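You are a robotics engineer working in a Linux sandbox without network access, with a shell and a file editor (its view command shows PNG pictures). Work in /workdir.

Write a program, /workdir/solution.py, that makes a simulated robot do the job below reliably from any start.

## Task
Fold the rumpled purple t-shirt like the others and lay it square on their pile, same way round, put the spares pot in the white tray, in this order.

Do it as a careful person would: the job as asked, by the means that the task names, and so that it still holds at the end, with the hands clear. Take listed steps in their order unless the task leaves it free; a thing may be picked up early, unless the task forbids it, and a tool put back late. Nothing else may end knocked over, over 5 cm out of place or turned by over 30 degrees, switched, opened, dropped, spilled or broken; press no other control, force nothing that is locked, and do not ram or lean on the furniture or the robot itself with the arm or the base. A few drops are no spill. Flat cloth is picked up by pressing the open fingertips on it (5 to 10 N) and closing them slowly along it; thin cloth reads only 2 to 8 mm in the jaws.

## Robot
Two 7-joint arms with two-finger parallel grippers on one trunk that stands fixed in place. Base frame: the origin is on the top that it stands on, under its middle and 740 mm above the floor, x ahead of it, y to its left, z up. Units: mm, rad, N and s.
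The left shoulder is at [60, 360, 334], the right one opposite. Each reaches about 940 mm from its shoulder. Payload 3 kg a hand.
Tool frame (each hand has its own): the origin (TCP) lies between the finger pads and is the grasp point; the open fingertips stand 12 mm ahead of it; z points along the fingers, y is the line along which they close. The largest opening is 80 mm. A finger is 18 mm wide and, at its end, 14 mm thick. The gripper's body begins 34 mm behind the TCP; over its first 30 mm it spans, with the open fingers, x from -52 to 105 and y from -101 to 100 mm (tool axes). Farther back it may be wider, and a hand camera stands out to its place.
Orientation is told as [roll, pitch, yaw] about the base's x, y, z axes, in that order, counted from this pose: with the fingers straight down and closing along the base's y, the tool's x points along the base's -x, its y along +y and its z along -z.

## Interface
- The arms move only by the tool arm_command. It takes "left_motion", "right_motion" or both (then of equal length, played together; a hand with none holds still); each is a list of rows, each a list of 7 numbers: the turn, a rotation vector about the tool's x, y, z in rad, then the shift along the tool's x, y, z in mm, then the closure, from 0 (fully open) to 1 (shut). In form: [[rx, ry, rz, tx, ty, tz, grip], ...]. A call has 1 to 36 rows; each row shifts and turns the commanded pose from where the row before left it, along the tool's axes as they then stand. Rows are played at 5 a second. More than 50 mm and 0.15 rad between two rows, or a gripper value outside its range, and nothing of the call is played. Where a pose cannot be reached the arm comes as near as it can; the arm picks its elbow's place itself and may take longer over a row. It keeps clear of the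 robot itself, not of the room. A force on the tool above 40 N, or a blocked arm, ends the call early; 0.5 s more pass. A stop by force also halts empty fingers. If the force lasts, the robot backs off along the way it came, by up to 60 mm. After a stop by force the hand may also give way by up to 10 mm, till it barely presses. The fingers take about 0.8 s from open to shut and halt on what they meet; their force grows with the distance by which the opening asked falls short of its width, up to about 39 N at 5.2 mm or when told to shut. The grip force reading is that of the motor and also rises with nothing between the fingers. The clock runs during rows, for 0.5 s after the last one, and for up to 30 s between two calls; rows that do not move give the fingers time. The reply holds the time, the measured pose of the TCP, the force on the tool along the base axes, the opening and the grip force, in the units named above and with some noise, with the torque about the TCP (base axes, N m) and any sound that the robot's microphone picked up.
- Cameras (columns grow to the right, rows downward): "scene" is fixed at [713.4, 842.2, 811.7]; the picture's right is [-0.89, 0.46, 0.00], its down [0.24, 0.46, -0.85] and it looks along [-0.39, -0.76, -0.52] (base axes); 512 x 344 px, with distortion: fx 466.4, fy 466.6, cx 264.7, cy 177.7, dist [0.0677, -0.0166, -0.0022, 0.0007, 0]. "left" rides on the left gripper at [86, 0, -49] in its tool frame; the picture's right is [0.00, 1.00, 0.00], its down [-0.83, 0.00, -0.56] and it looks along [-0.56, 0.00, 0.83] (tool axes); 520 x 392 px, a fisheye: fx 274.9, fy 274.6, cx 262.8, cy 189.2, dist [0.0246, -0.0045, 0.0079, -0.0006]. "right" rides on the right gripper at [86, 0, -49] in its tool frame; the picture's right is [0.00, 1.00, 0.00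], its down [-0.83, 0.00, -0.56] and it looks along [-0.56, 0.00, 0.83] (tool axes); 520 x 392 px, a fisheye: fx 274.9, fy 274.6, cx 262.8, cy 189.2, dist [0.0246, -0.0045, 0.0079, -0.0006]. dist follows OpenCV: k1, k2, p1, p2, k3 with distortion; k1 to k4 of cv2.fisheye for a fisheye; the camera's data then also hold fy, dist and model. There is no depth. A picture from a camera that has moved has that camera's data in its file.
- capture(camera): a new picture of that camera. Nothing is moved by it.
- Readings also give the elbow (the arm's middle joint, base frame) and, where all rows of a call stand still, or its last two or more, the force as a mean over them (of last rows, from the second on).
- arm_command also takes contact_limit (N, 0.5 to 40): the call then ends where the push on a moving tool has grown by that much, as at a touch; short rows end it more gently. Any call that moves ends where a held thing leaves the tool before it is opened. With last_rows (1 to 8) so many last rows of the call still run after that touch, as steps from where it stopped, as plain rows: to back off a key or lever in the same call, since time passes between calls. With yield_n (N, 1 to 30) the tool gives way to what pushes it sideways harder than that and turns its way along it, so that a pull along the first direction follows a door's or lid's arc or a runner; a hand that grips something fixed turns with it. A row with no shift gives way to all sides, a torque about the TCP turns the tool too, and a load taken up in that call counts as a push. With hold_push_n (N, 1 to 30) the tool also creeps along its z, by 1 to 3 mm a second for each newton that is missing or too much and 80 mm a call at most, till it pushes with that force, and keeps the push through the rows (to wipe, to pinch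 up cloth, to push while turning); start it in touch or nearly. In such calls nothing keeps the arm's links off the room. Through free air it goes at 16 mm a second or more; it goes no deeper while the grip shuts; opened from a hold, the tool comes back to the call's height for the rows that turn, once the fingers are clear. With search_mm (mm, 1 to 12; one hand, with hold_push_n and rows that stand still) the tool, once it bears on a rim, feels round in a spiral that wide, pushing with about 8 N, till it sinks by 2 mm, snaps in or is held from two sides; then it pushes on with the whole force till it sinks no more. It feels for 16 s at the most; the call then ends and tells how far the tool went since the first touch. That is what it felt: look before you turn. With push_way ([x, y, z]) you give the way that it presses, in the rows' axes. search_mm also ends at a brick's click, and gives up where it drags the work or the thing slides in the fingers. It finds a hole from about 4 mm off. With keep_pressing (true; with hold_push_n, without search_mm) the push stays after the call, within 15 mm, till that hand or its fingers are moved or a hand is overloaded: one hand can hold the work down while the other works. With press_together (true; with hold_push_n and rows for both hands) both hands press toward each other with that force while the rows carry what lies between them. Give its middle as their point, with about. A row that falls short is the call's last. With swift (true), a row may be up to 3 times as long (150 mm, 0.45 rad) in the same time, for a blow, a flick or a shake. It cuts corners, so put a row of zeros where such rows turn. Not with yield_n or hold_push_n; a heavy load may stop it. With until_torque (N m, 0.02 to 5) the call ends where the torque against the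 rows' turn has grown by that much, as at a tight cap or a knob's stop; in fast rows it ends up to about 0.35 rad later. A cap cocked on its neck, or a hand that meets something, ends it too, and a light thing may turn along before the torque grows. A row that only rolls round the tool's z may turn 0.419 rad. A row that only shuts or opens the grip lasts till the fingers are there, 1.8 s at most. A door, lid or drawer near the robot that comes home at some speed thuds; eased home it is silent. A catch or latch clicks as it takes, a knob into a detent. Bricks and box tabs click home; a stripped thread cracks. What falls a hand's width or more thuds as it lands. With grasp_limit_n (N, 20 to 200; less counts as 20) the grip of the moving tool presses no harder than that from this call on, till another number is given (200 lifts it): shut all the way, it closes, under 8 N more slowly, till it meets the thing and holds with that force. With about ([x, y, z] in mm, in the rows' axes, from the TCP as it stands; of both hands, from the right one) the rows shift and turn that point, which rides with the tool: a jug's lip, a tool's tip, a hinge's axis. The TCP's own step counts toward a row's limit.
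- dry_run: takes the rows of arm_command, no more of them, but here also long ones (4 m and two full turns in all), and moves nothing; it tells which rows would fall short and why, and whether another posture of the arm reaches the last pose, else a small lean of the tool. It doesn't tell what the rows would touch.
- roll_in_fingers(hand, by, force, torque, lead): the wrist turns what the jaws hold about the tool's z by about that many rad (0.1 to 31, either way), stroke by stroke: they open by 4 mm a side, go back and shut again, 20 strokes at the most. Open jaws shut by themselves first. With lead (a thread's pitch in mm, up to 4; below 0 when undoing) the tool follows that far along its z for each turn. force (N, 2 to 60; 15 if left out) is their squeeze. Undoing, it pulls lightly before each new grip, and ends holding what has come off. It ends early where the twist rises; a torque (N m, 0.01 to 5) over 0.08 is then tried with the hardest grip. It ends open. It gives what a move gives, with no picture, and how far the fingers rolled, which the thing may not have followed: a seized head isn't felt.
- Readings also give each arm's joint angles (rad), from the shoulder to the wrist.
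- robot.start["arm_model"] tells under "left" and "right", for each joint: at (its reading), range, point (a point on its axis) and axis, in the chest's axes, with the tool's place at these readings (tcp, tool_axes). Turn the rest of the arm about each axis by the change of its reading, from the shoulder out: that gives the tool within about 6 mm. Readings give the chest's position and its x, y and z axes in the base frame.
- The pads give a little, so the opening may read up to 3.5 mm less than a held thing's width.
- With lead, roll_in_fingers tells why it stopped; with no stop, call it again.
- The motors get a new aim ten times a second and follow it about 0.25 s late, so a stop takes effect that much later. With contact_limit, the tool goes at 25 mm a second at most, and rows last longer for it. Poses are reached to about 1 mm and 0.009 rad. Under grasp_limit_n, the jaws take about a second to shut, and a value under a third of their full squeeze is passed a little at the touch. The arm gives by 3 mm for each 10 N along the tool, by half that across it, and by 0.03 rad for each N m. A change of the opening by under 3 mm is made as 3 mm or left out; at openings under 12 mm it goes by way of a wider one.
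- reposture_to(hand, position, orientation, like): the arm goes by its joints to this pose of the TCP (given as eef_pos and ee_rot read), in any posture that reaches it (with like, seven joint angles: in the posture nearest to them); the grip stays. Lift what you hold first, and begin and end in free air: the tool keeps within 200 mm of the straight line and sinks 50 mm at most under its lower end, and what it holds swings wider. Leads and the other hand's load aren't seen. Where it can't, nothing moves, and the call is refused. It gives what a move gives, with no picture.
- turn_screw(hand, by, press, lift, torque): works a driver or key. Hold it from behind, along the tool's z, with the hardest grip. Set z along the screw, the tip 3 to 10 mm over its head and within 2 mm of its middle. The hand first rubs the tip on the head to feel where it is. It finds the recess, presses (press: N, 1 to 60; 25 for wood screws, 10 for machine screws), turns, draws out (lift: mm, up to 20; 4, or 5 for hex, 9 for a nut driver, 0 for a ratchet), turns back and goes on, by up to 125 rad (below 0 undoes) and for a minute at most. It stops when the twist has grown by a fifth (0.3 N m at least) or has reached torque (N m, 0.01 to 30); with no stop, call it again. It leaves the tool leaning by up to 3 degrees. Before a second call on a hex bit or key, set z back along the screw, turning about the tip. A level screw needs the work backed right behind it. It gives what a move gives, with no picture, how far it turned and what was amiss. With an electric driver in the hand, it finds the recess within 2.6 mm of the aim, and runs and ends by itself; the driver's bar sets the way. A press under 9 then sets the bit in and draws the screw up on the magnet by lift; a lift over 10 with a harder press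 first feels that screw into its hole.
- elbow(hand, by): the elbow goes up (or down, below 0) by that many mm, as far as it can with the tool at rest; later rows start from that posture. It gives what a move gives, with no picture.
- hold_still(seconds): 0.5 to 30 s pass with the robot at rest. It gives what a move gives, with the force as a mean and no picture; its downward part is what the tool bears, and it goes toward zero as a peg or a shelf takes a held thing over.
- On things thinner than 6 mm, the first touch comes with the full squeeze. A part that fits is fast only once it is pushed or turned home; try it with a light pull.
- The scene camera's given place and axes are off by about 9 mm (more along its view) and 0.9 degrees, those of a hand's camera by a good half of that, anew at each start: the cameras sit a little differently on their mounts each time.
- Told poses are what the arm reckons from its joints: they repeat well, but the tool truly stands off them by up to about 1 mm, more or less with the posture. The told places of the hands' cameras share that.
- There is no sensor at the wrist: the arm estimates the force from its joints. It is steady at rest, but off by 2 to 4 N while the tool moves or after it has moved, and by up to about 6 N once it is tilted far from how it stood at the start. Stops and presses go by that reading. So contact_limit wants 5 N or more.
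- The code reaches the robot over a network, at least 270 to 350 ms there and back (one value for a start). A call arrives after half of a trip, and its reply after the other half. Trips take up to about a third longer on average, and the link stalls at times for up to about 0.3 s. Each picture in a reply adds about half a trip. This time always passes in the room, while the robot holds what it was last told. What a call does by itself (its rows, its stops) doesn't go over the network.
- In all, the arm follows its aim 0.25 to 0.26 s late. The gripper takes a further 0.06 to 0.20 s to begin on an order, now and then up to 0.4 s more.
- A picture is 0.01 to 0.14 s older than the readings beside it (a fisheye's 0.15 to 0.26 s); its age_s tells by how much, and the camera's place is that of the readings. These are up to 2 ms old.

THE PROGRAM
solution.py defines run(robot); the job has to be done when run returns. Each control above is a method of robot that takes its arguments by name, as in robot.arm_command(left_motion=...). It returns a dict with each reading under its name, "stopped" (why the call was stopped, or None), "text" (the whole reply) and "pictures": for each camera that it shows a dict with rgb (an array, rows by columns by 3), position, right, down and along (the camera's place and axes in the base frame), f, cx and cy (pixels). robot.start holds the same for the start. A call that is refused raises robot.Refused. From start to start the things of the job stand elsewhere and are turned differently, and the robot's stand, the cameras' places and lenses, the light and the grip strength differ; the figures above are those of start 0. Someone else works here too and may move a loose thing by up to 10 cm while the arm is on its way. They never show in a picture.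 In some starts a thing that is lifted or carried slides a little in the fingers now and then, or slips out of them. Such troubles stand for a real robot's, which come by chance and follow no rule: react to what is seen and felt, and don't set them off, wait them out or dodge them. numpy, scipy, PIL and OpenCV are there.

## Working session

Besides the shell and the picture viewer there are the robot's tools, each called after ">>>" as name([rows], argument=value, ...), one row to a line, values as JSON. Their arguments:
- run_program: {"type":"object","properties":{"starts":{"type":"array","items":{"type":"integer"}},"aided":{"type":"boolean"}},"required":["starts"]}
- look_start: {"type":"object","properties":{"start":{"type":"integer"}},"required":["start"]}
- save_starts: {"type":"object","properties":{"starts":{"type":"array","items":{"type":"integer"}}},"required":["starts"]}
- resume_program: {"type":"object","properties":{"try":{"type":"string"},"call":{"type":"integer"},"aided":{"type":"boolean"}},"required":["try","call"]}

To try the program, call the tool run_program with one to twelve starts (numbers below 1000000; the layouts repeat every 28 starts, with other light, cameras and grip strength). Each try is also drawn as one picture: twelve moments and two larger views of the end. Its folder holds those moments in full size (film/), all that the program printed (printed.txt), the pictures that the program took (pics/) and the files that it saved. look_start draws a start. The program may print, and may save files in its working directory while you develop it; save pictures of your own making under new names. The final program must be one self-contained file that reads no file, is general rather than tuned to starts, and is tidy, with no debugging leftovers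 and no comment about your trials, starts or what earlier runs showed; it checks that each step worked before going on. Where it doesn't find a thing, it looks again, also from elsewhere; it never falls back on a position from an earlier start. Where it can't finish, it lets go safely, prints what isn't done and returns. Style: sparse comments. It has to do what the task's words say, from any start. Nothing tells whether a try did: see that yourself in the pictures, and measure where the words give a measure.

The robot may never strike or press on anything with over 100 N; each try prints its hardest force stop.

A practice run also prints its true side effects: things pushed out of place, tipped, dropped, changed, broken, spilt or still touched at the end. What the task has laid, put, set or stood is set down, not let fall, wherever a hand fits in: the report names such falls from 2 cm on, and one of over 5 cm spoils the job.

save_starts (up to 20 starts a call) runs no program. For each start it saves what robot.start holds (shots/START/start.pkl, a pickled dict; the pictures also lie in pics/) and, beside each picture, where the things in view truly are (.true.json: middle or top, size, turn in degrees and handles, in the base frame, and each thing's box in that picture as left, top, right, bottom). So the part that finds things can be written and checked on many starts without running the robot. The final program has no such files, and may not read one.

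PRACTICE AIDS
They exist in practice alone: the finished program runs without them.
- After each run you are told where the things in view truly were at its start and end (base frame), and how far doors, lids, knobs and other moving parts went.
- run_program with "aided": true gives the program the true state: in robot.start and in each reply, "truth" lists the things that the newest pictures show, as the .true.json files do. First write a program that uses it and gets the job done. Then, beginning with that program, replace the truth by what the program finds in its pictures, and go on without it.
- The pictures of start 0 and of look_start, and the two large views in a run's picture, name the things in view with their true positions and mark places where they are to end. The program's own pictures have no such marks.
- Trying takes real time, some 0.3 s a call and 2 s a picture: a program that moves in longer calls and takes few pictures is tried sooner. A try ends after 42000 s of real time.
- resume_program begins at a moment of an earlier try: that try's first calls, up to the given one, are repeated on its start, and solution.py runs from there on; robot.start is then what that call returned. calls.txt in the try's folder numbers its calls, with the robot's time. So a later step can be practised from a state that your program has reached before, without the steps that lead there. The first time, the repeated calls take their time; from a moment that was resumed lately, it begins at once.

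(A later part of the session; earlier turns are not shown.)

View /tmp/m0.png

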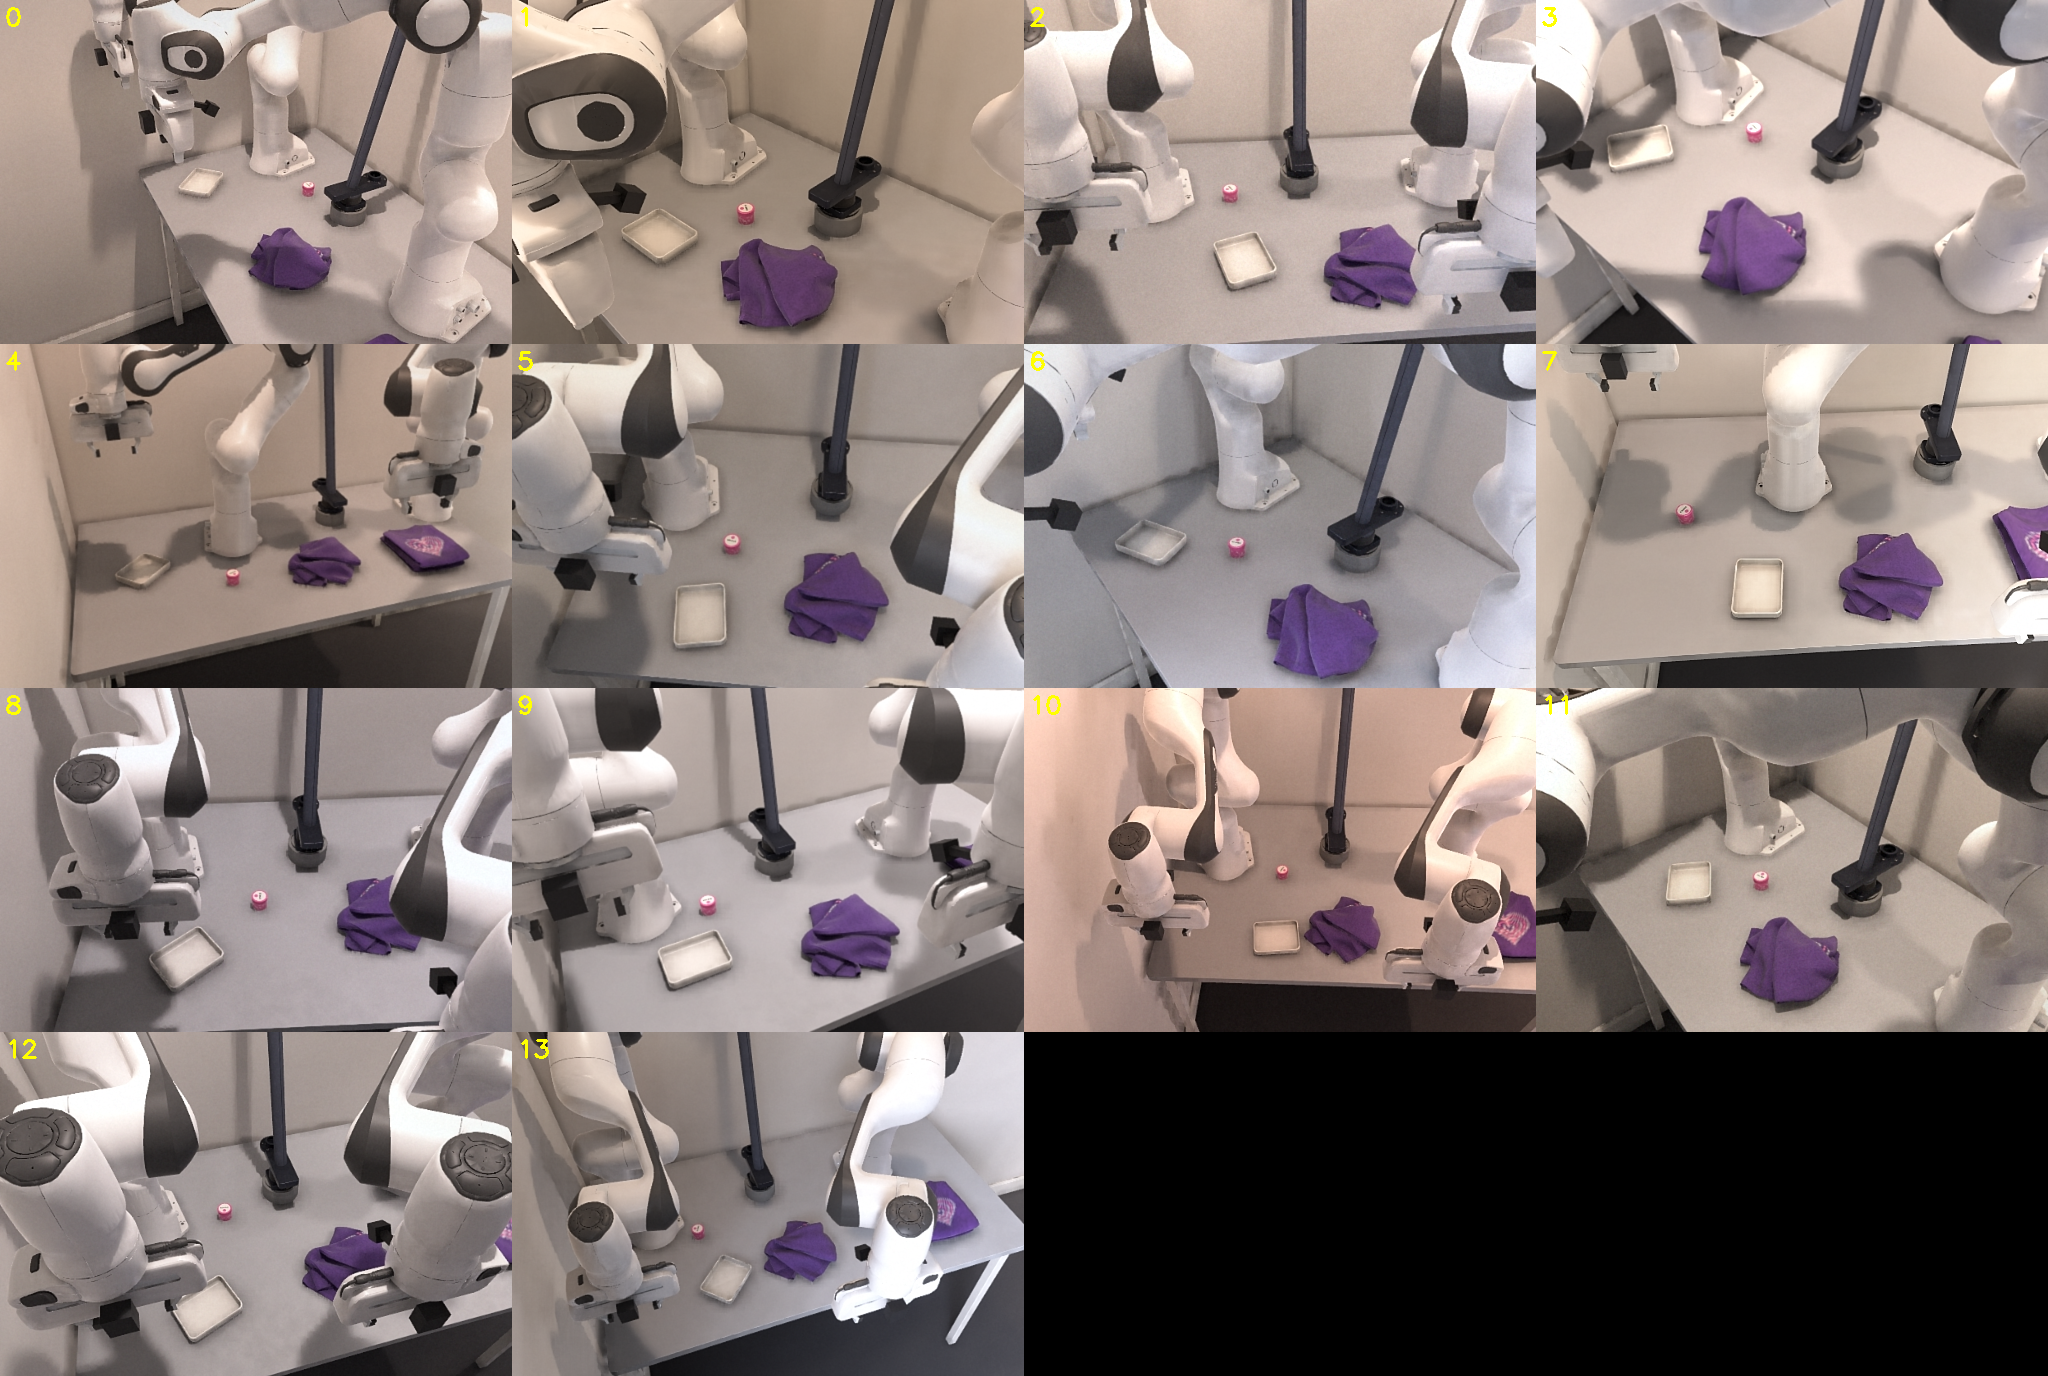

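View /tmp/m1.png

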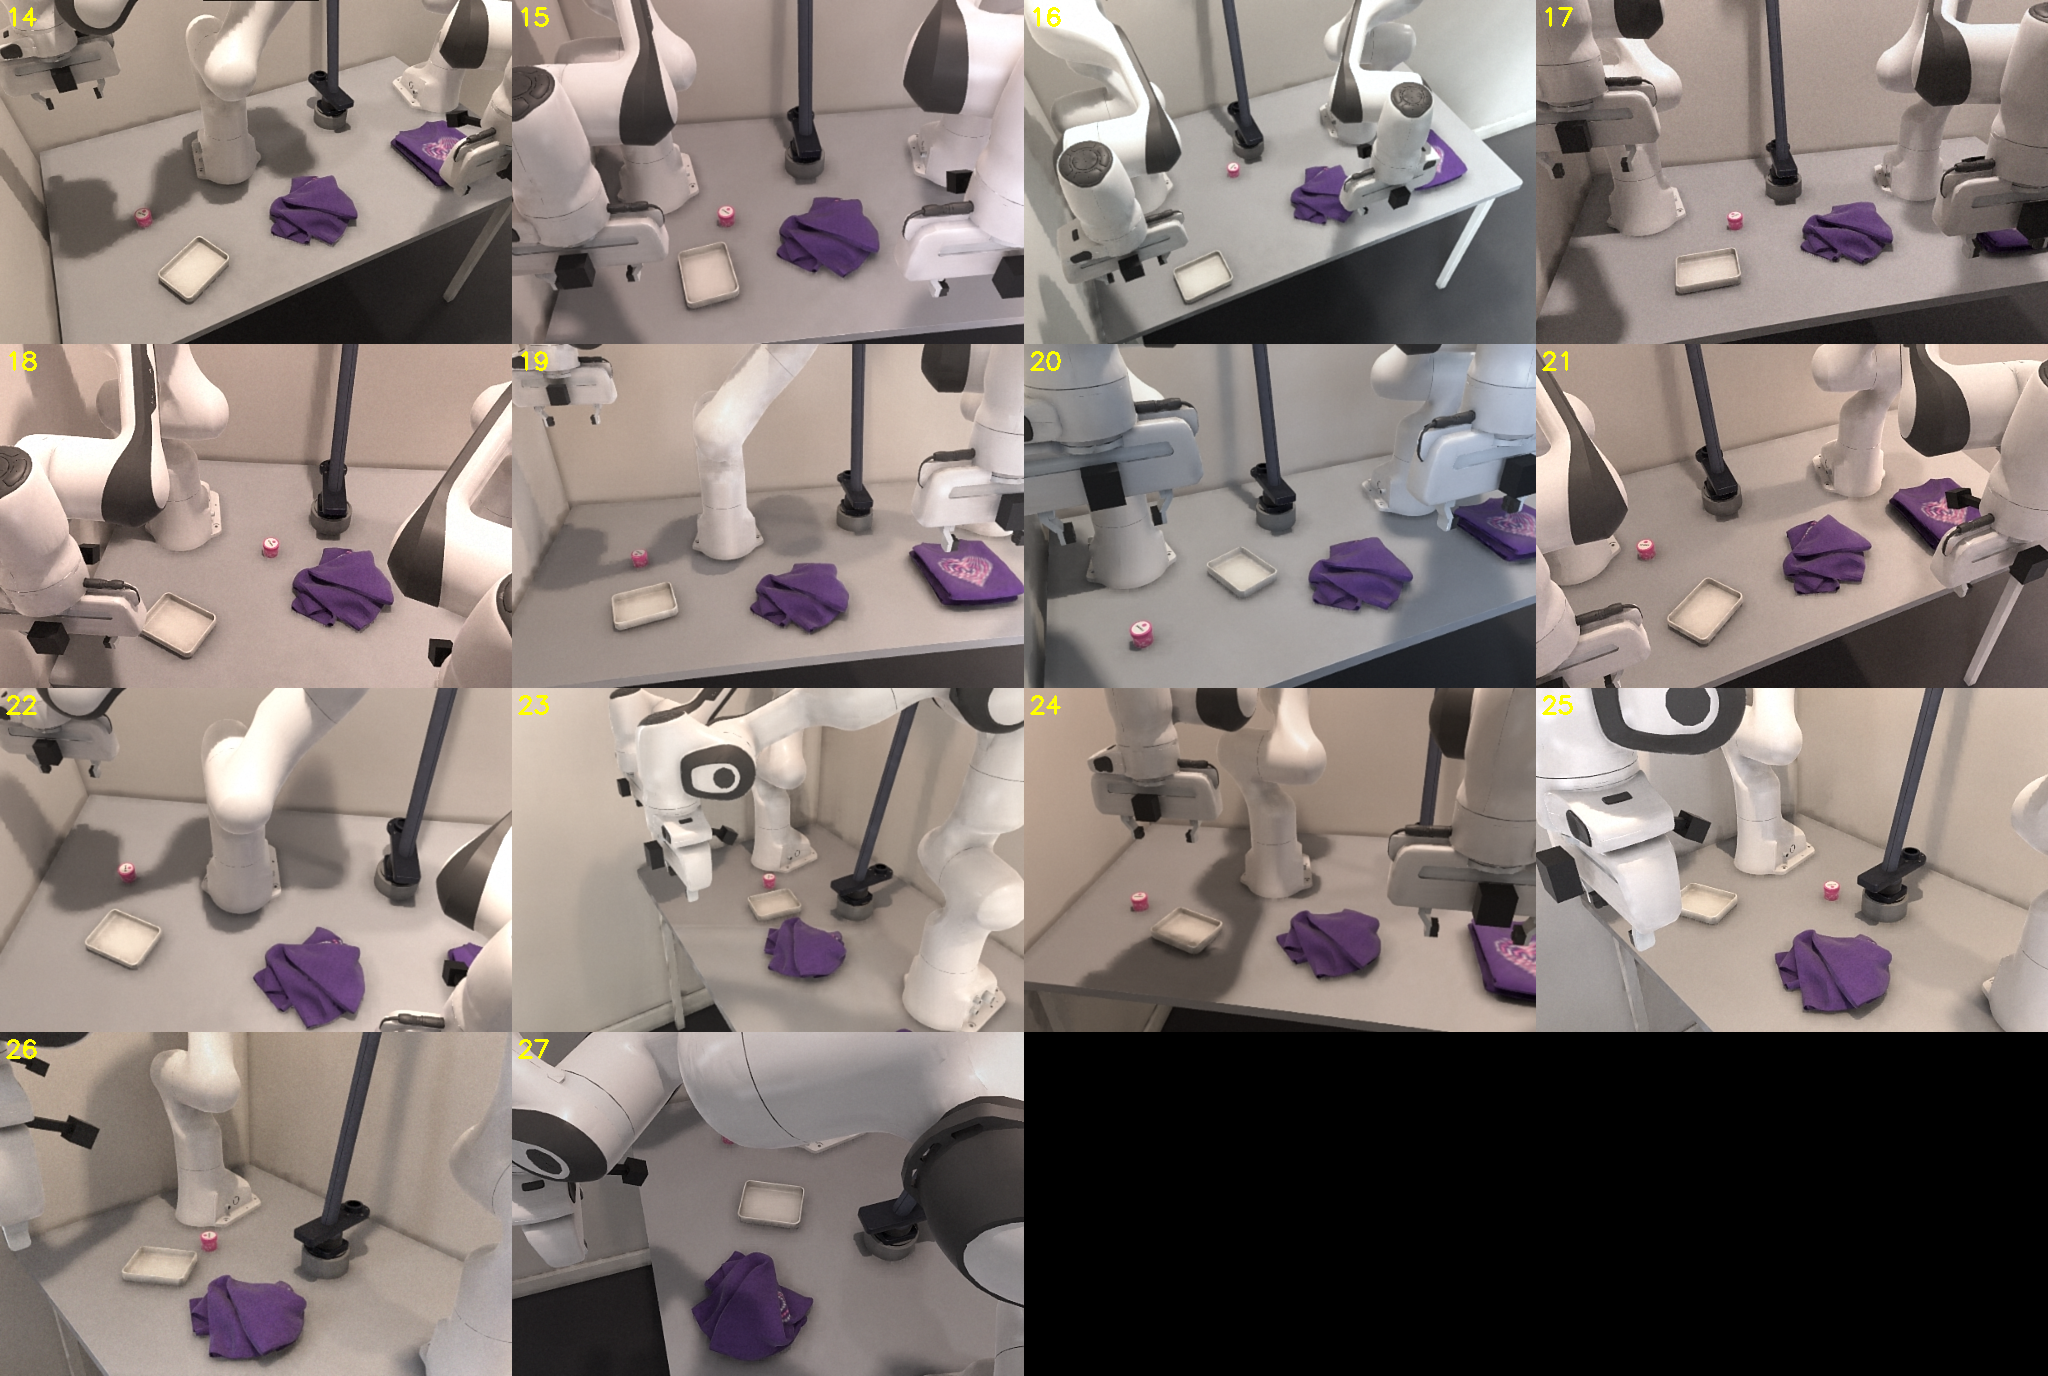

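```bash
mkdir -p /workdir/dev; cd /workdir/dev; cat > lib0.py <<'E'
import time
import numpy as np
import cv2
from scipy.spatial.transform import Rotation as Rot

R0 = np.diag([-1.0, 1.0, -1.0])
CAM_POS = np.array([86.0, 0.0, -49.0])
CAM_TILT = np.arctan2(0.56, 0.83)
HANDS = ("left", "right")


def orient(roll=0.0, pitch=0.0, yaw=0.0):
    return Rot.from_euler("xyz", [roll, pitch, yaw]).as_matrix() @ R0


def euler(R):
    return Rot.from_matrix(R @ R0).as_euler("xyz")


class Rig:
    def __init__(self, robot):
        self.robot = robot
        self.last = robot.start
        self.grip = {h: 0.0 if self.last[h + "_width"] > 40 else 1.0 for h in HANDS}
        self.cmd = {h: self.pose(h) for h in HANDS}

    def pose(self, h):
        return np.array(self.last[h + "_eef_pos"], float), orient(*self.last[h + "_ee_rot"])

    def rows(self, h, path):
        p, R = self.cmd[h]
        out = []
        for q, Q, g in path:
            out.append([*map(float, Rot.from_matrix(R.T @ Q).as_rotvec()), *map(float, R.T @ (q - p)), float(g)])
            p, R = q, Q
        return out

    def line(self, h, q=None, Q=None, g=None, n=None, step=45.0, turn=0.13):
        p, R = self.cmd[h]
        q = p if q is None else np.array(q, float)
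        Q = R if Q is None else Q
        g = self.grip[h] if g is None else g
        w = Rot.from_matrix(R.T @ Q).as_rotvec()
        need = max(1, int(np.ceil(max(np.linalg.norm(q - p) / step, np.linalg.norm(w) / turn))))
        n = max(n or 0, need)
        return [(p + (q - p) * i / n, R @ Rot.from_rotvec(w * i / n).as_matrix(), self.grip[h] + (g - self.grip[h]) * i / n) for i in range(1, n + 1)]

    def play(self, paths, **kw):
        n = max(len(p) for p in paths.values())
        paths = {h: p + [p[-1]] * (n - len(p)) for h, p in paths.items()}
        for i in range(0, n, 36):
            part = {h: p[i:i + 36] for h, p in paths.items()}
            t = time.time()
            self.last = r = self.robot.arm_command(**{h + "_motion": self.rows(h, p) for h, p in part.items()}, **kw)
            for h, p in part.items():
                self.cmd[h] = p[-1][:2]
                self.grip[h] = p[-1][2]
                off = np.linalg.norm(self.pose(h)[0] - p[-1][0])
                print(f"  {h} n={len(p)} t={r['clock']} real={time.time()-t:.1f} pos={r[h+'_eef_pos']} rot={r[h+'_ee_rot']} F={r[h+'_force']} w={r[h+'_width']} off={off:.1f} stop={r['stopped']}")
                if r["stopped"] or off > 5:
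                    print("   TEXT", r["text"].replace("\n", " | ")[:300])
                    self.cmd[h] = self.pose(h)
            if r["stopped"]:
                break
        return r

    def move(self, h, q=None, Q=None, g=None, n=None, step=45.0, **kw):
        return self.play({h: self.line(h, q, Q, g, n, step)}, **kw)

    def move2(self, goals, n=None, step=45.0, **kw):
        n = max(len(self.line(h, *a, n=n, step=step)) for h, a in goals.items())
        return self.play({h: self.line(h, *a, n=n, step=step) for h, a in goals.items()}, **kw)

    def look_pose(self, cam, tilt=0.0, yaw=0.0):
        Q = orient(0, CAM_TILT - tilt, yaw)
        return np.array(cam, float) - Q @ CAM_POS, Q

    def shot(self, cam):
        t = time.time()
        r = self.robot.capture(camera=cam)
        print(f"  capture {cam} real={time.time()-t:.1f}")
        if "truth" in r:
            for x in r["truth"]:
                print("     ", x)
        return r["pictures"][cam]
E
cat > e1.py <<'E'

def run(robot):
    g = Rig(robot)
    print(robot.start.keys(), robot.start.get("truth"))
    r = g.move("left", *g.look_pose([300, 100, 450]))
    print(r.keys(), r["pictures"].keys(), r["text"])
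    g.shot("left")
    g.move("left", *g.look_pose([250, 100, 230]))
    g.shot("left")
    g.move("left", *g.look_pose([330, 500, 350]))
    g.shot("left")
    g.move("left", *g.look_pose([330, 500, 220]))
    g.shot("left")
    g.move("right", *g.look_pose([300, -200, 450]))
    g.shot("right")
    g.shot("scene")
E
cat lib0.py e1.py > ../solution.py
```

```text
(no output)
```

>>> run_program(starts=[0], aided=true)

```text
start 0: the program ran to its end; ended at 13 s after 11 calls; force stops 0; side effects: none; picture: runs/004_start0/film.png
truly, at the start (base frame, mm): purple t-shirt middle [244.0, 104.0, 22.0], its own corners (two of the hem, then the upper outer ends) [[299.0, 110.0, 3.0], [238.0, 100.0, 2.0], [232.0, 173.0, 1.0], [248.0, -19.0, 2.0]], the middle of its top edge [189.0, 86.0, 2.0], 22% lying open; spares pot middle [40.0, -150.0, 17.0], turned 95.0 degrees; order tray top [315.0, -341.0, 4.0], turned -136.0 degrees; white tray middle [315.0, -341.0, 11.0], turned -136.0 degrees
truly, at the end (base frame, mm): purple t-shirt middle [244.0, 104.0, 22.0], its own corners (two of the hem, then the upper outer ends) [[299.0, 110.0, 3.0], [238.0, 100.0, 2.0], [232.0, 173.0, 1.0], [248.0, -19.0, 2.0]], the middle of its top edge [189.0, 86.0, 2.0], 22% lying open; spares pot middle [40.0, -150.0, 17.0], turned 95.0 degrees; order tray top [315.0, -341.0, 4.0], turned -136.0 degrees; folded purple t-shirt middle [275.0, 485.0, 31.0], turned 91.0 degrees; folded purple t-shirt middle [265.0, 481.0, 10.0], turned 89.0 degrees; white tray middle [315.0, -341.0, 11.0], turned -136.0 degrees
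name': 'folded purple t-shirt', 'centre': [275.0, 485.0, 31.0], 'size': [189.0, 229.0, 21.0], 'yaw': 91.0, 'tilt': 0, 'foot_top_z': [21.0, 42.0]}
      {'name': 'white tray', 'centre': [315.0, -341.0, 11.0], 'size': [130.0, 100.0, 22.0], 'yaw': -136.0, 'tilt': 0, 'foot_top_z': [0.0, 22.0]}
  right n=6 t=12.0 real=1.2 pos=[343.9, -199.9, 361.4] rot=[-0.003, 0.59, -0.002] F=[0.1, -0.5, -0.8] w=80.0 off=0.2 stop=None
  capture right real=0.8
      {'name': 'purple t-shirt', 'centre': [244.0, 104.0, 22.0], 'corners': [[354.0, 85.0, 15.0], [271.0, 195.0, 17.0], [133.0, 109.0, 11.0], [259.0, -24.0, 5.0]], 'top_z': 65.0, 'own_corners': [[299.0, 110.0, 3.0], [238.0, 100.0, 2.0], [232.0, 173.0, 1.0], [248.0, -19.0, 2.0]], 'lies_open': 0.22, 'neck': [189.0, 86.0, 2.0]}
      {'name': 'spares pot', 'centre': [40.0, -150.0, 17.0], 'size': [37.0, 37.0, 33.0], 'yaw': 95.0, 'tilt': 0, 'foot_top_z': [0.0, 33.0]}
      {'name': 'order tray', 'top': [315.0, -341.0, 4.0], 'size': [124.0, 94.0], 'yaw': -136.0}
      {'name': 'folded purple t-shirt', 'centre': [275.0, 485.0, 31.0], 'size': [189.0, 229.0, 21.0], 'yaw': 91.0, 'tilt': 0, 'foot_top_z': [21.0, 42.0]}
      {'name': 'folded purple t-shirt', 'centre': [265.0, 481.0, 10.0], 'size': [189.0, 229.0, 21.0], 'yaw': 89.0, 'tilt': 0, 'foot_top_z': [-2.0, 22.0]}
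      {'name': 'white tray', 'centre': [315.0, -341.0, 11.0], 'size': [130.0, 100.0, 22.0], 'yaw': -136.0, 'tilt': 0, 'foot_top_z': [0.0, 22.0]}
  capture scene real=0.7
      {'name': 'purple t-shirt', 'centre': [244.0, 104.0, 22.0], 'corners': [[354.0, 85.0, 15.0], [271.0, 195.0, 17.0], [133.0, 109.0, 11.0], [259.0, -24.0, 5.0]], 'top_z': 65.0, 'own_corners': [[299.0, 110.0, 3.0], [238.0, 100.0, 2.0], [232.0, 173.0, 1.0], [248.0, -19.0, 2.0]], 'lies_open': 0.22, 'neck': [189.0, 86.0, 2.0]}
      {'name': 'spares pot', 'centre': [40.0, -150.0, 17.0], 'size': [37.0, 37.0, 33.0], 'yaw': 95.0, 'tilt': 0, 'foot_top_z': [0.0, 33.0]}
      {'name': 'order tray', 'top': [315.0, -341.0, 4.0], 'size': [124.0, 94.0], 'yaw': -136.0}
      {'name': 'folded purple t-shirt', 'centre': [275.0, 485.0, 31.0], 'size': [189.0, 229.0, 21.0], 'yaw': 91.0, 'tilt': 0, 'foot_top_z': [21.0, 42.0]}
      {'name': 'folded purple t-shirt', 'centre': [265.0, 481.0, 10.0], 'size': [189.0, 229.0, 21.0], 'yaw': 89.0, 'tilt': 0, 'foot_top_z': [-2.0, 22.0]}
      {'name': 'white tray', 'centre': [315.0, -341.0, 11.0], 'size': [130.0, 100.0, 22.0], 'yaw': -136.0, 'tilt': 0, 'foot_top_z': [0.0, 22.0]}
```

```bash
cd /workdir/runs/004_start0; ls -R . | head -60; cut -c1-260 printed.txt | grep -v "{'name'" | head -70; cat calls.txt | cut -c1-200
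```

```text
.:
calls.txt
film
film.png
pics
printed.txt
solution.py

./film:
00_0s.png
01_0s.png
02_8s.png
03_8s.png
04_8s.png
05_8s.png
06_13s.png
07_13s.png
08_13s.png
09_13s.png
10_13s.png
11_13s.png

./pics:
000_left.json
000_left.png
000_right.json
000_right.png
000_scene.json
000_scene.png
002_left.json
002_left.png
004_left.json
004_left.png
007_left.json
007_left.png
009_left.json
009_left.png
011_right.json
011_right.png
012_scene.json
012_scene.png
dict_keys(['stopped', 'text', 'clock', 'left_eef_pos', 'left_ee_rot', 'left_force', 'left_torque', 'left_width', 'left_finger_force', 'left_joint angles', 'left_elbow', 'right_eef_pos', 'right_ee_rot', 'right_force', 'right_torque', 'right_width', 'right_finge
  left n=5 t=1.7 real=1.1 pos=[343.9, 100.4, 361.0] rot=[-0.002, 0.594, 0.002] F=[0.9, -0.1, -2.3] w=80.0 off=0.5 stop=None
dict_keys(['stopped', 'text', 'clock', 'left_eef_pos', 'left_ee_rot', 'left_force', 'left_torque', 'left_width', 'left_finger_force', 'left_joint angles', 'left_elbow', 'right_eef_pos', 'right_ee_rot', 'right_force', 'right_torque', 'right_width', 'right_finge
left_eef_pos: [343.9, 100.4, 361.0]
left_ee_rot: [-0.002, 0.594, 0.002]
left_force: [0.9, -0.1, -2.3]
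left_torque: [0.02, 0.11, 0.0]
left_width: 80.0
left_finger_force: 0.0
left_joint angles: [0.559, -0.208, 0.012, 2.208, 0.312, 1.653, 0.515]
left_elbow: [73.0, 351.0, 660.1]
right_eef_pos: [489.1, -425.0, 353.8]
right_ee_rot: [0.0, 0.0, 0.0]
right_force: [0.0, 0.3, 0.2]
right_torque: [-0.1, -0.05, 0.04]
right_width: 80.0
right_finger_force: 0.0
right_joint angles: [-0.162, -0.361, 0.01, 2.395, 0.005, 1.107, -0.154]
right_elbow: [26.2, -354.0, 659.1]
left joints allow a turn about the tool's z of: [4.189, -1.571]
chest position: [0.1, 0.1, 334.1]
chest axes: [[1.0, 0.0, -0.0001], [0.0, 1.0, 0.0], [0.0001, 0.0, 1.0]]
  capture left real=0.9
  left n=6 t=4.2 real=1.2 pos=[293.6, 100.5, 140.7] rot=[0.0, 0.599, 0.002] F=[0.8, 1.4, -1.6] w=80.0 off=0.8 stop=None
  capture left real=0.7
  left n=10 t=7.5 real=1.7 pos=[372.7, 500.1, 261.4] rot=[-0.005, 0.595, 0.002] F=[-0.1, 0.8, -1.8] w=80.0 off=1.2 stop=None
  capture left real=1.0
  left n=3 t=9.5 real=0.9 pos=[373.9, 499.8, 131.6] rot=[0.0, 0.599, 0.0] F=[0.9, 3.0, -0.8] w=80.0 off=0.4 stop=None
  capture left real=0.8
  right n=6 t=12.0 real=1.2 pos=[343.9, -199.9, 361.4] rot=[-0.003, 0.59, -0.002] F=[0.1, -0.5, -0.8] w=80.0 off=0.2 stop=None
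  capture right real=0.8
  capture scene real=0.7
1 1.7 s arm_command
2 2.0 s capture
3 4.2 s arm_command
4 4.5 s capture
5 7.5 s arm_command
6 7.9 s capture
7 9.5 s arm_command
8 9.8 s capture
9 12.0 s arm_command
10 12.3 s capture
11 12.8 s capture
```

View /workdir/runs/004_start0/film.png

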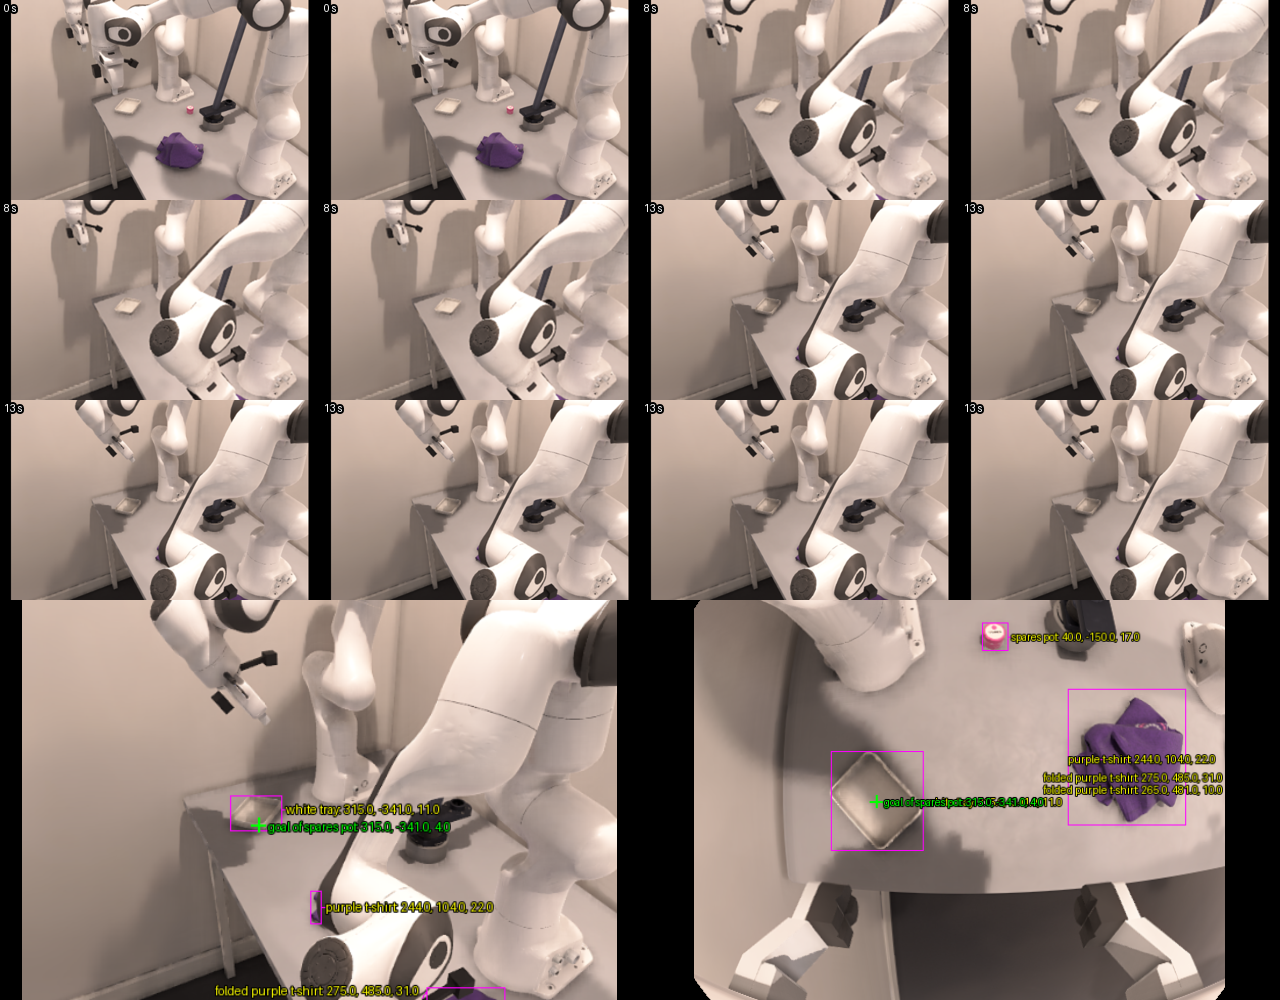

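```bash
cd /workdir/dev; cat > mont.py <<'E'
#!/usr/bin/env python3
import sys,glob,cv2,numpy as np,os
# usage: mont.py out cols scale files...
out,cols,sc=sys.argv[1],int(sys.argv[2]),float(sys.argv[3])
ims=[]
for f in sys.argv[4:]:
    im=cv2.imread(f)
    im=cv2.resize(im,None,fx=sc,fy=sc,interpolation=cv2.INTER_CUBIC if sc>1 else cv2.INTER_AREA)
    cv2.putText(im,os.path.basename(f)[:-4],(4,16),0,0.55,(0,255,255),2)
    ims.append(im)
H=max(i.shape[0] for i in ims);W=max(i.shape[1] for i in ims)
ims=[cv2.copyMakeBorder(i,0,H-i.shape[0],0,W-i.shape[1],0) for i in ims]
while len(ims)%cols: ims.append(ims[0]*0)
cv2.imwrite(out,np.vstack([np.hstack(ims[i:i+cols]) for i in range(0,len(ims),cols)]))
E
chmod +x mont.py; ./mont.py /tmp/a.png 2 1.8 ../runs/004_start0/pics/00[2479]_left.png
```

```text
(no output)
```

View /tmp/a.png

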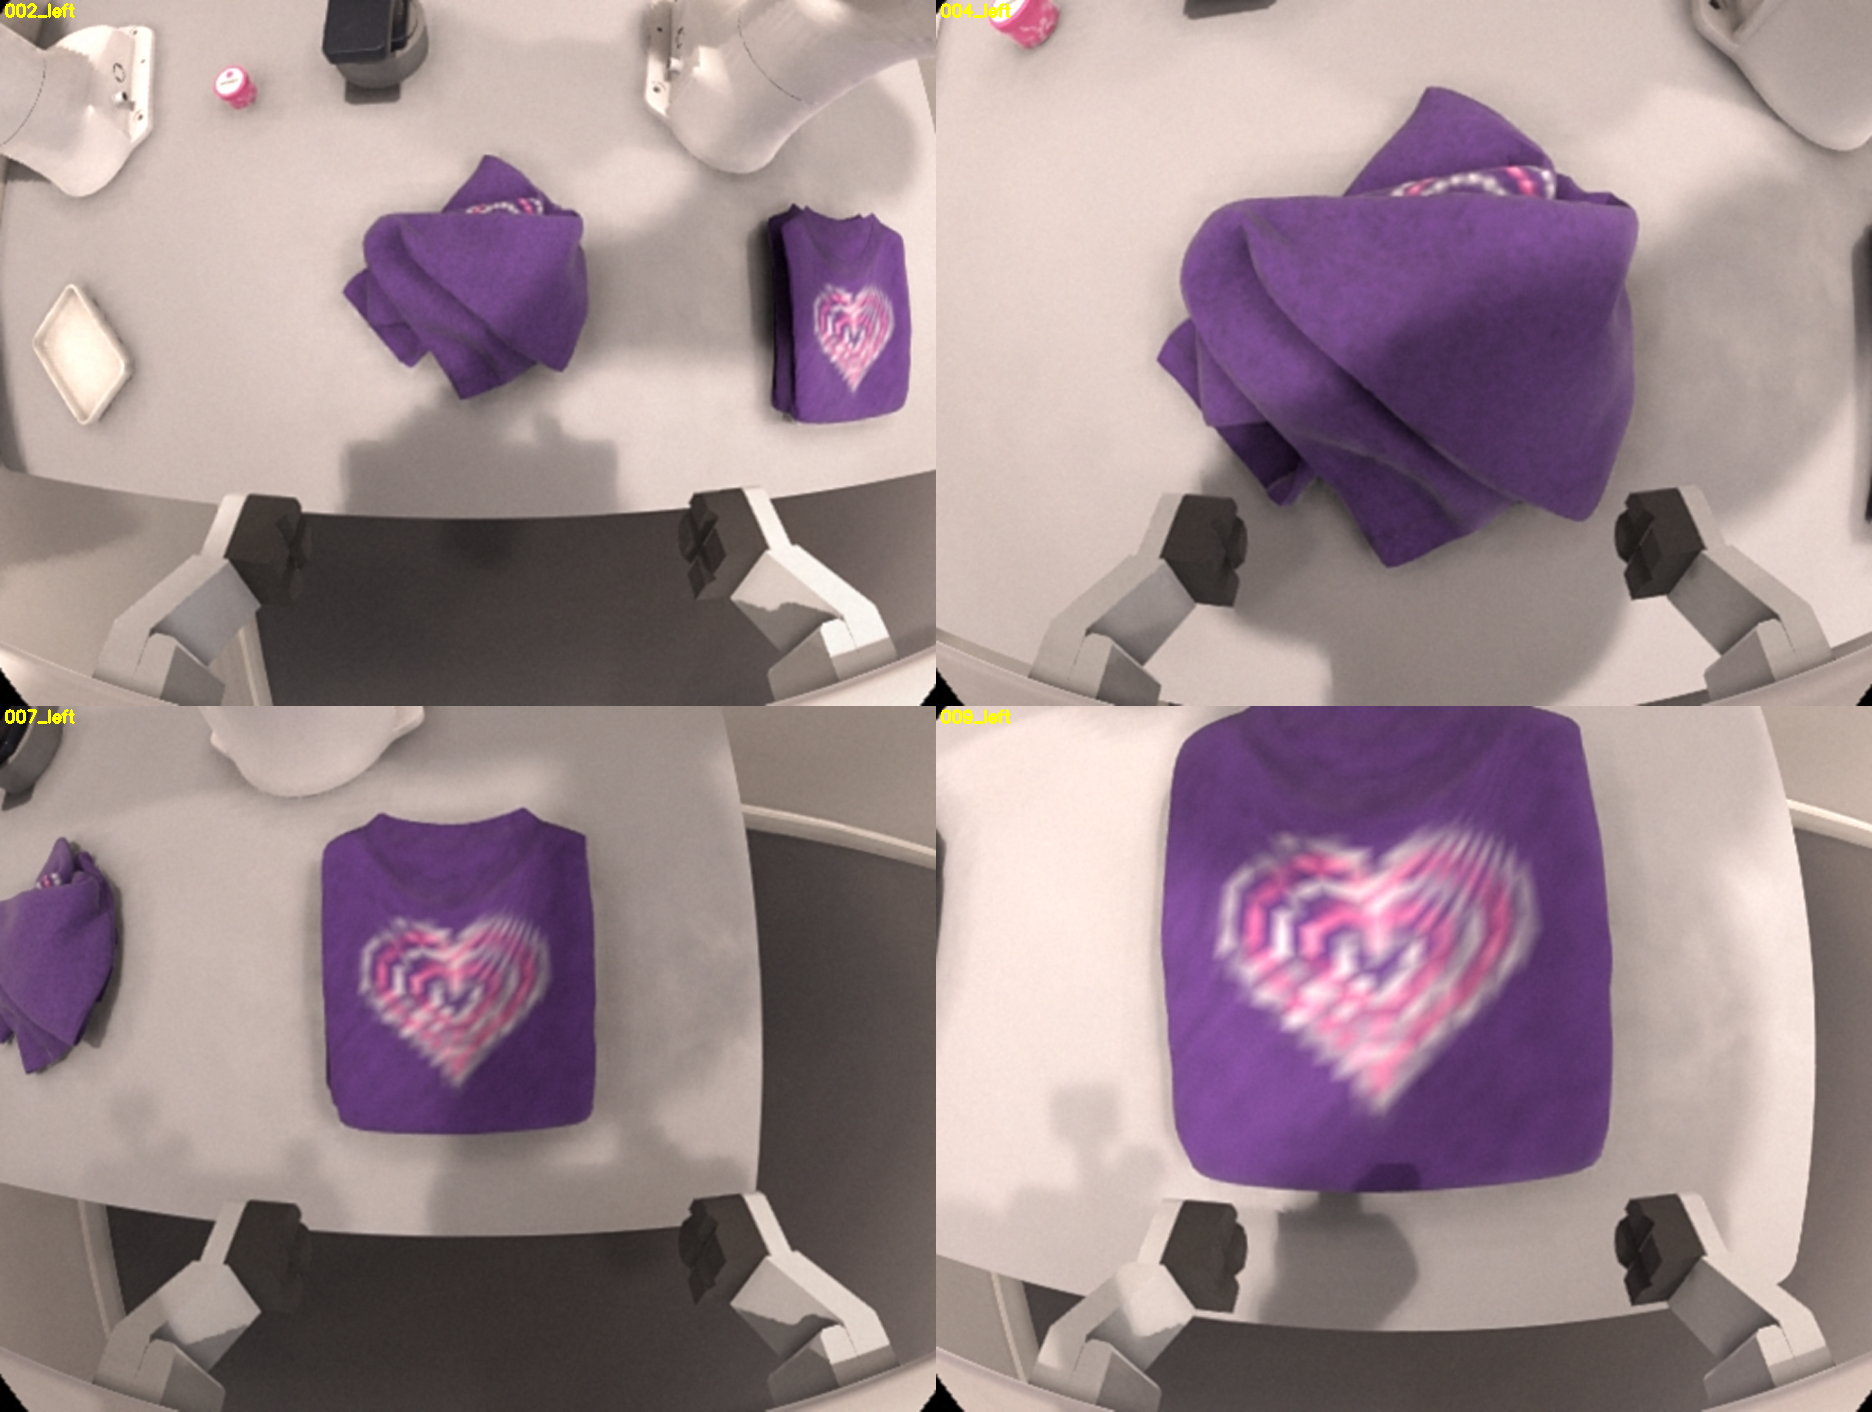

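```bash
cd /workdir/dev; cat > cam.py <<'E'


def project(pic, P):
    P = np.asarray(P, float)
    d = P - np.asarray(pic["position"])
    x, y, z = d @ np.asarray(pic["right"]), d @ np.asarray(pic["down"]), d @ np.asarray(pic["along"])
    k = np.asarray(pic["dist"], float)
    if pic["model"] == "fisheye":
        r = np.hypot(x, y) + 1e-9
        t = np.arctan2(r, z)
        s = t * (1 + k[0] * t**2 + k[1] * t**4 + k[2] * t**6 + k[3] * t**8) / r
        a, b = x * s, y * s
    else:
        x, y = x / np.maximum(z, 1e-6), y / np.maximum(z, 1e-6)
        r2 = np.minimum(x * x + y * y, 2.0)
        s = 1 + k[0] * r2 + k[1] * r2**2 + k[4] * r2**3
        a = x * s + 2 * k[2] * x * y + k[3] * (r2 + 2 * x * x)
        b = y * s + k[2] * (r2 + 2 * y * y) + 2 * k[3] * x * y
    return np.stack([a * pic["f"] + pic["cx"], b * pic["fy"] + pic["cy"]], -1)


def rays(pic, uv):
    uv = np.asarray(uv, float)
    a, b = (uv[..., 0] - pic["cx"]) / pic["f"], (uv[..., 1] - pic["cy"]) / pic["fy"]
    k = np.asarray(pic["dist"], float)
    if pic["model"] == "fisheye":
        r = np.hypot(a, b) + 1e-9
        t = r.copy()
        for _ in range(8):
            t = r / (1 + k[0] * t**2 + k[1] * t**4 + k[2] * t**6 + k[3] * t**8)
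        v = np.stack([a / r * np.sin(t), b / r * np.sin(t), np.cos(t)], -1)
    else:
        x, y = a, b
        for _ in range(8):
            r2 = x * x + y * y
            s = 1 + k[0] * r2 + k[1] * r2**2 + k[4] * r2**3
            x, y = (a - 2 * k[2] * x * y - k[3] * (r2 + 2 * x * x)) / s, (b - k[2] * (r2 + 2 * y * y) - 2 * k[3] * x * y) / s
        v = np.stack([x, y, np.ones_like(x)], -1)
        v /= np.linalg.norm(v, axis=-1, keepdims=True)
    return v @ np.array([pic["right"], pic["down"], pic["along"]], float)


def on_plane(pic, uv, z):
    d = rays(pic, uv)
    o = np.asarray(pic["position"], float)
    return o + d * ((z - o[2]) / d[..., 2])[..., None]
E
cat > vz.py <<'E'
import json,cv2,numpy as np,sys,os
exec(open('/workdir/dev/cam.py').read())
def load(f):
    f=f[:-4] if f.endswith('.png') else f
    p=json.load(open(f+'.json')); p['rgb']=cv2.imread(f+'.png')[:,:,::-1].copy(); return p
def ortho(pic,z=5,x0=0,x1=560,y0=-300,y1=600,s=1.0,grid=True):
    X,Y=np.meshgrid(np.arange(x0,x1,1/s),np.arange(y0,y1,1/s),indexing='ij')
    uv=project(pic,np.stack([X,Y,X*0+z],-1)).astype(np.float32)
    im=cv2.remap(pic['rgb'][:,:,::-1].copy(),uv[...,0],uv[...,1],cv2.INTER_CUBIC)
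    if grid:
        ov=im.copy()
        for x in range(int(np.ceil(x0/50))*50,x1,50):
            cv2.line(ov,(0,int((x-x0)*s)),(im.shape[1],int((x-x0)*s)),(0,255,0),1)
        for y in range(int(np.ceil(y0/50))*50,y1,50):
            cv2.line(ov,(int((y-y0)*s),0),(int((y-y0)*s),im.shape[0]),(0,255,0),1)
        im=cv2.addWeighted(im,0.8,ov,0.2,0)
        for x in range(int(np.ceil(x0/100))*100,x1,100): cv2.putText(im,str(x),(0,int((x-x0)*s)+4),0,0.4,(0,0,200),1)
        for y in range(int(np.ceil(y0/100))*100,y1,100): cv2.putText(im,str(y),(int((y-y0)*s)-12,im.shape[0]-4),0,0.4,(0,0,200),1)
    return im
def tile(ims,cols):
    H=max(i.shape[0] for i in ims);W=max(i.shape[1] for i in ims)
    ims=[cv2.copyMakeBorder(i,0,H-i.shape[0],0,W-i.shape[1],0) for i in ims]
    while len(ims)%cols: ims.append(ims[0]*0)
    return np.vstack([np.hstack(ims[i:i+cols]) for i in range(0,len(ims),cols)])
if __name__=='__main__':
    out,cols,z,x0,x1,y0,y1,s=sys.argv[1:9]
    ims=[]
    for f in sys.argv[9:]:
        im=ortho(load(f),float(z),int(x0),int(x1),int(y0),int(y1),float(s))
        cv2.putText(im,os.path.basename(f)[:-4],(30,16),0,0.55,(0,255,255),2); ims.append(im)
    cv2.imwrite(out,tile(ims,int(cols)))
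E
python3 vz.py /tmp/a.png 1 3 80 400 -80 260 2.5 ../runs/004_start0/pics/004_left.png
cat > e2.py <<'E'

def run(robot):
    g = Rig(robot)
    g.move("left", [560, 380, 400], orient(0, 0, 0))
    Q = orient(0, 0, np.radians(-40))
    g.move("right", [258, 0, 120], Q, 0.4)
    g.move("right", [258, 0, 25])
    g.shot("right")
    g.move("right", [258, 0, 5], contact_limit=7)
    g.shot("right")
    g.play({"right": g.line("right", g=1.0, n=8)}, hold_push_n=7)
    g.cmd["right"] = g.pose("right")
    g.shot("right")
    g.move("right", [258, 0, 150], step=25)
    g.shot("right")
    g.shot("scene")
    g.move("right", [300, 0, 650], step=35)
    g.shot("right")
    g.shot("scene")
    g.move("left", [480, 330, 330], orient(0, -0.9, -1.9))
    g.shot("left")
E
cat lib0.py cam.py e2.py > ../solution.py
```

```text
(no output)
```

View /tmp/a.png

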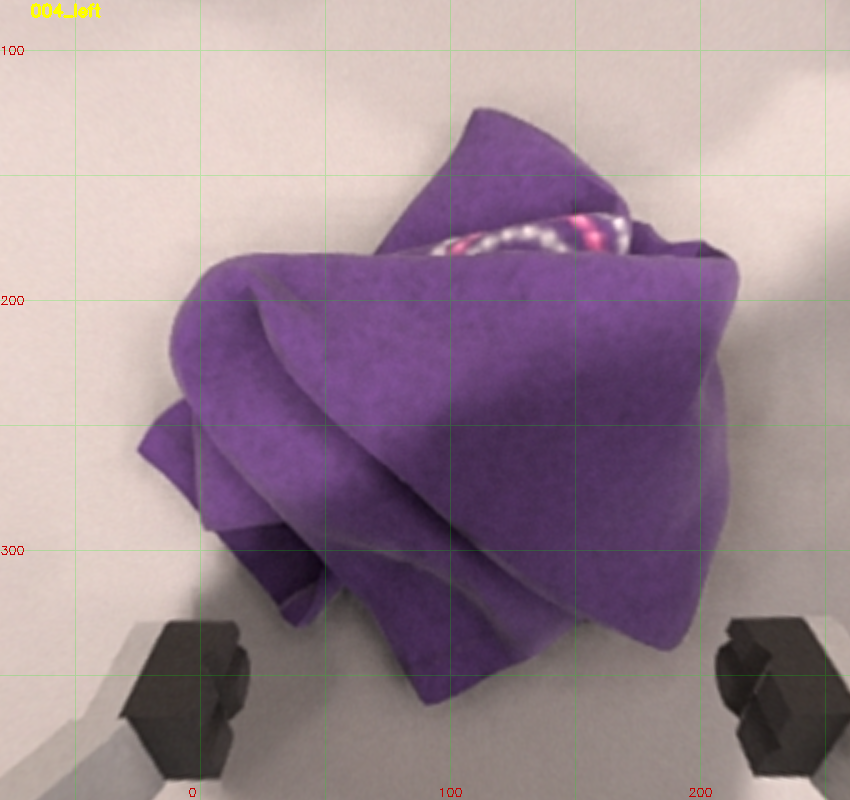

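```bash
cd /workdir/dev; cat > e2.py <<'E'

def run(robot):
    g = Rig(robot)
    g.move("left", [560, 380, 400], orient(0, 0, 0))
    Q = orient(0, 0, np.radians(90))
    g.move("right", [258, -12, 150], Q, 0.4)
    g.move("right", [258, -12, 30])
    g.shot("right")
    g.move("right", [258, -12, 5], contact_limit=7)
    g.shot("right")
    g.play({"right": g.line("right", g=1.0, n=8)}, hold_push_n=7)
    g.cmd["right"] = g.pose("right")
    g.shot("right")
    g.move("right", [258, 0, 150], step=25)
    g.shot("right")
    g.shot("scene")
    g.move("right", [300, 0, 650], step=35)
    g.shot("right")
    g.shot("scene")
    g.move("left", [480, 330, 330], orient(0, -0.9, -1.9))
    g.shot("left")
E
cat lib0.py cam.py e2.py > ../solution.py
```

```text
(no output)
```

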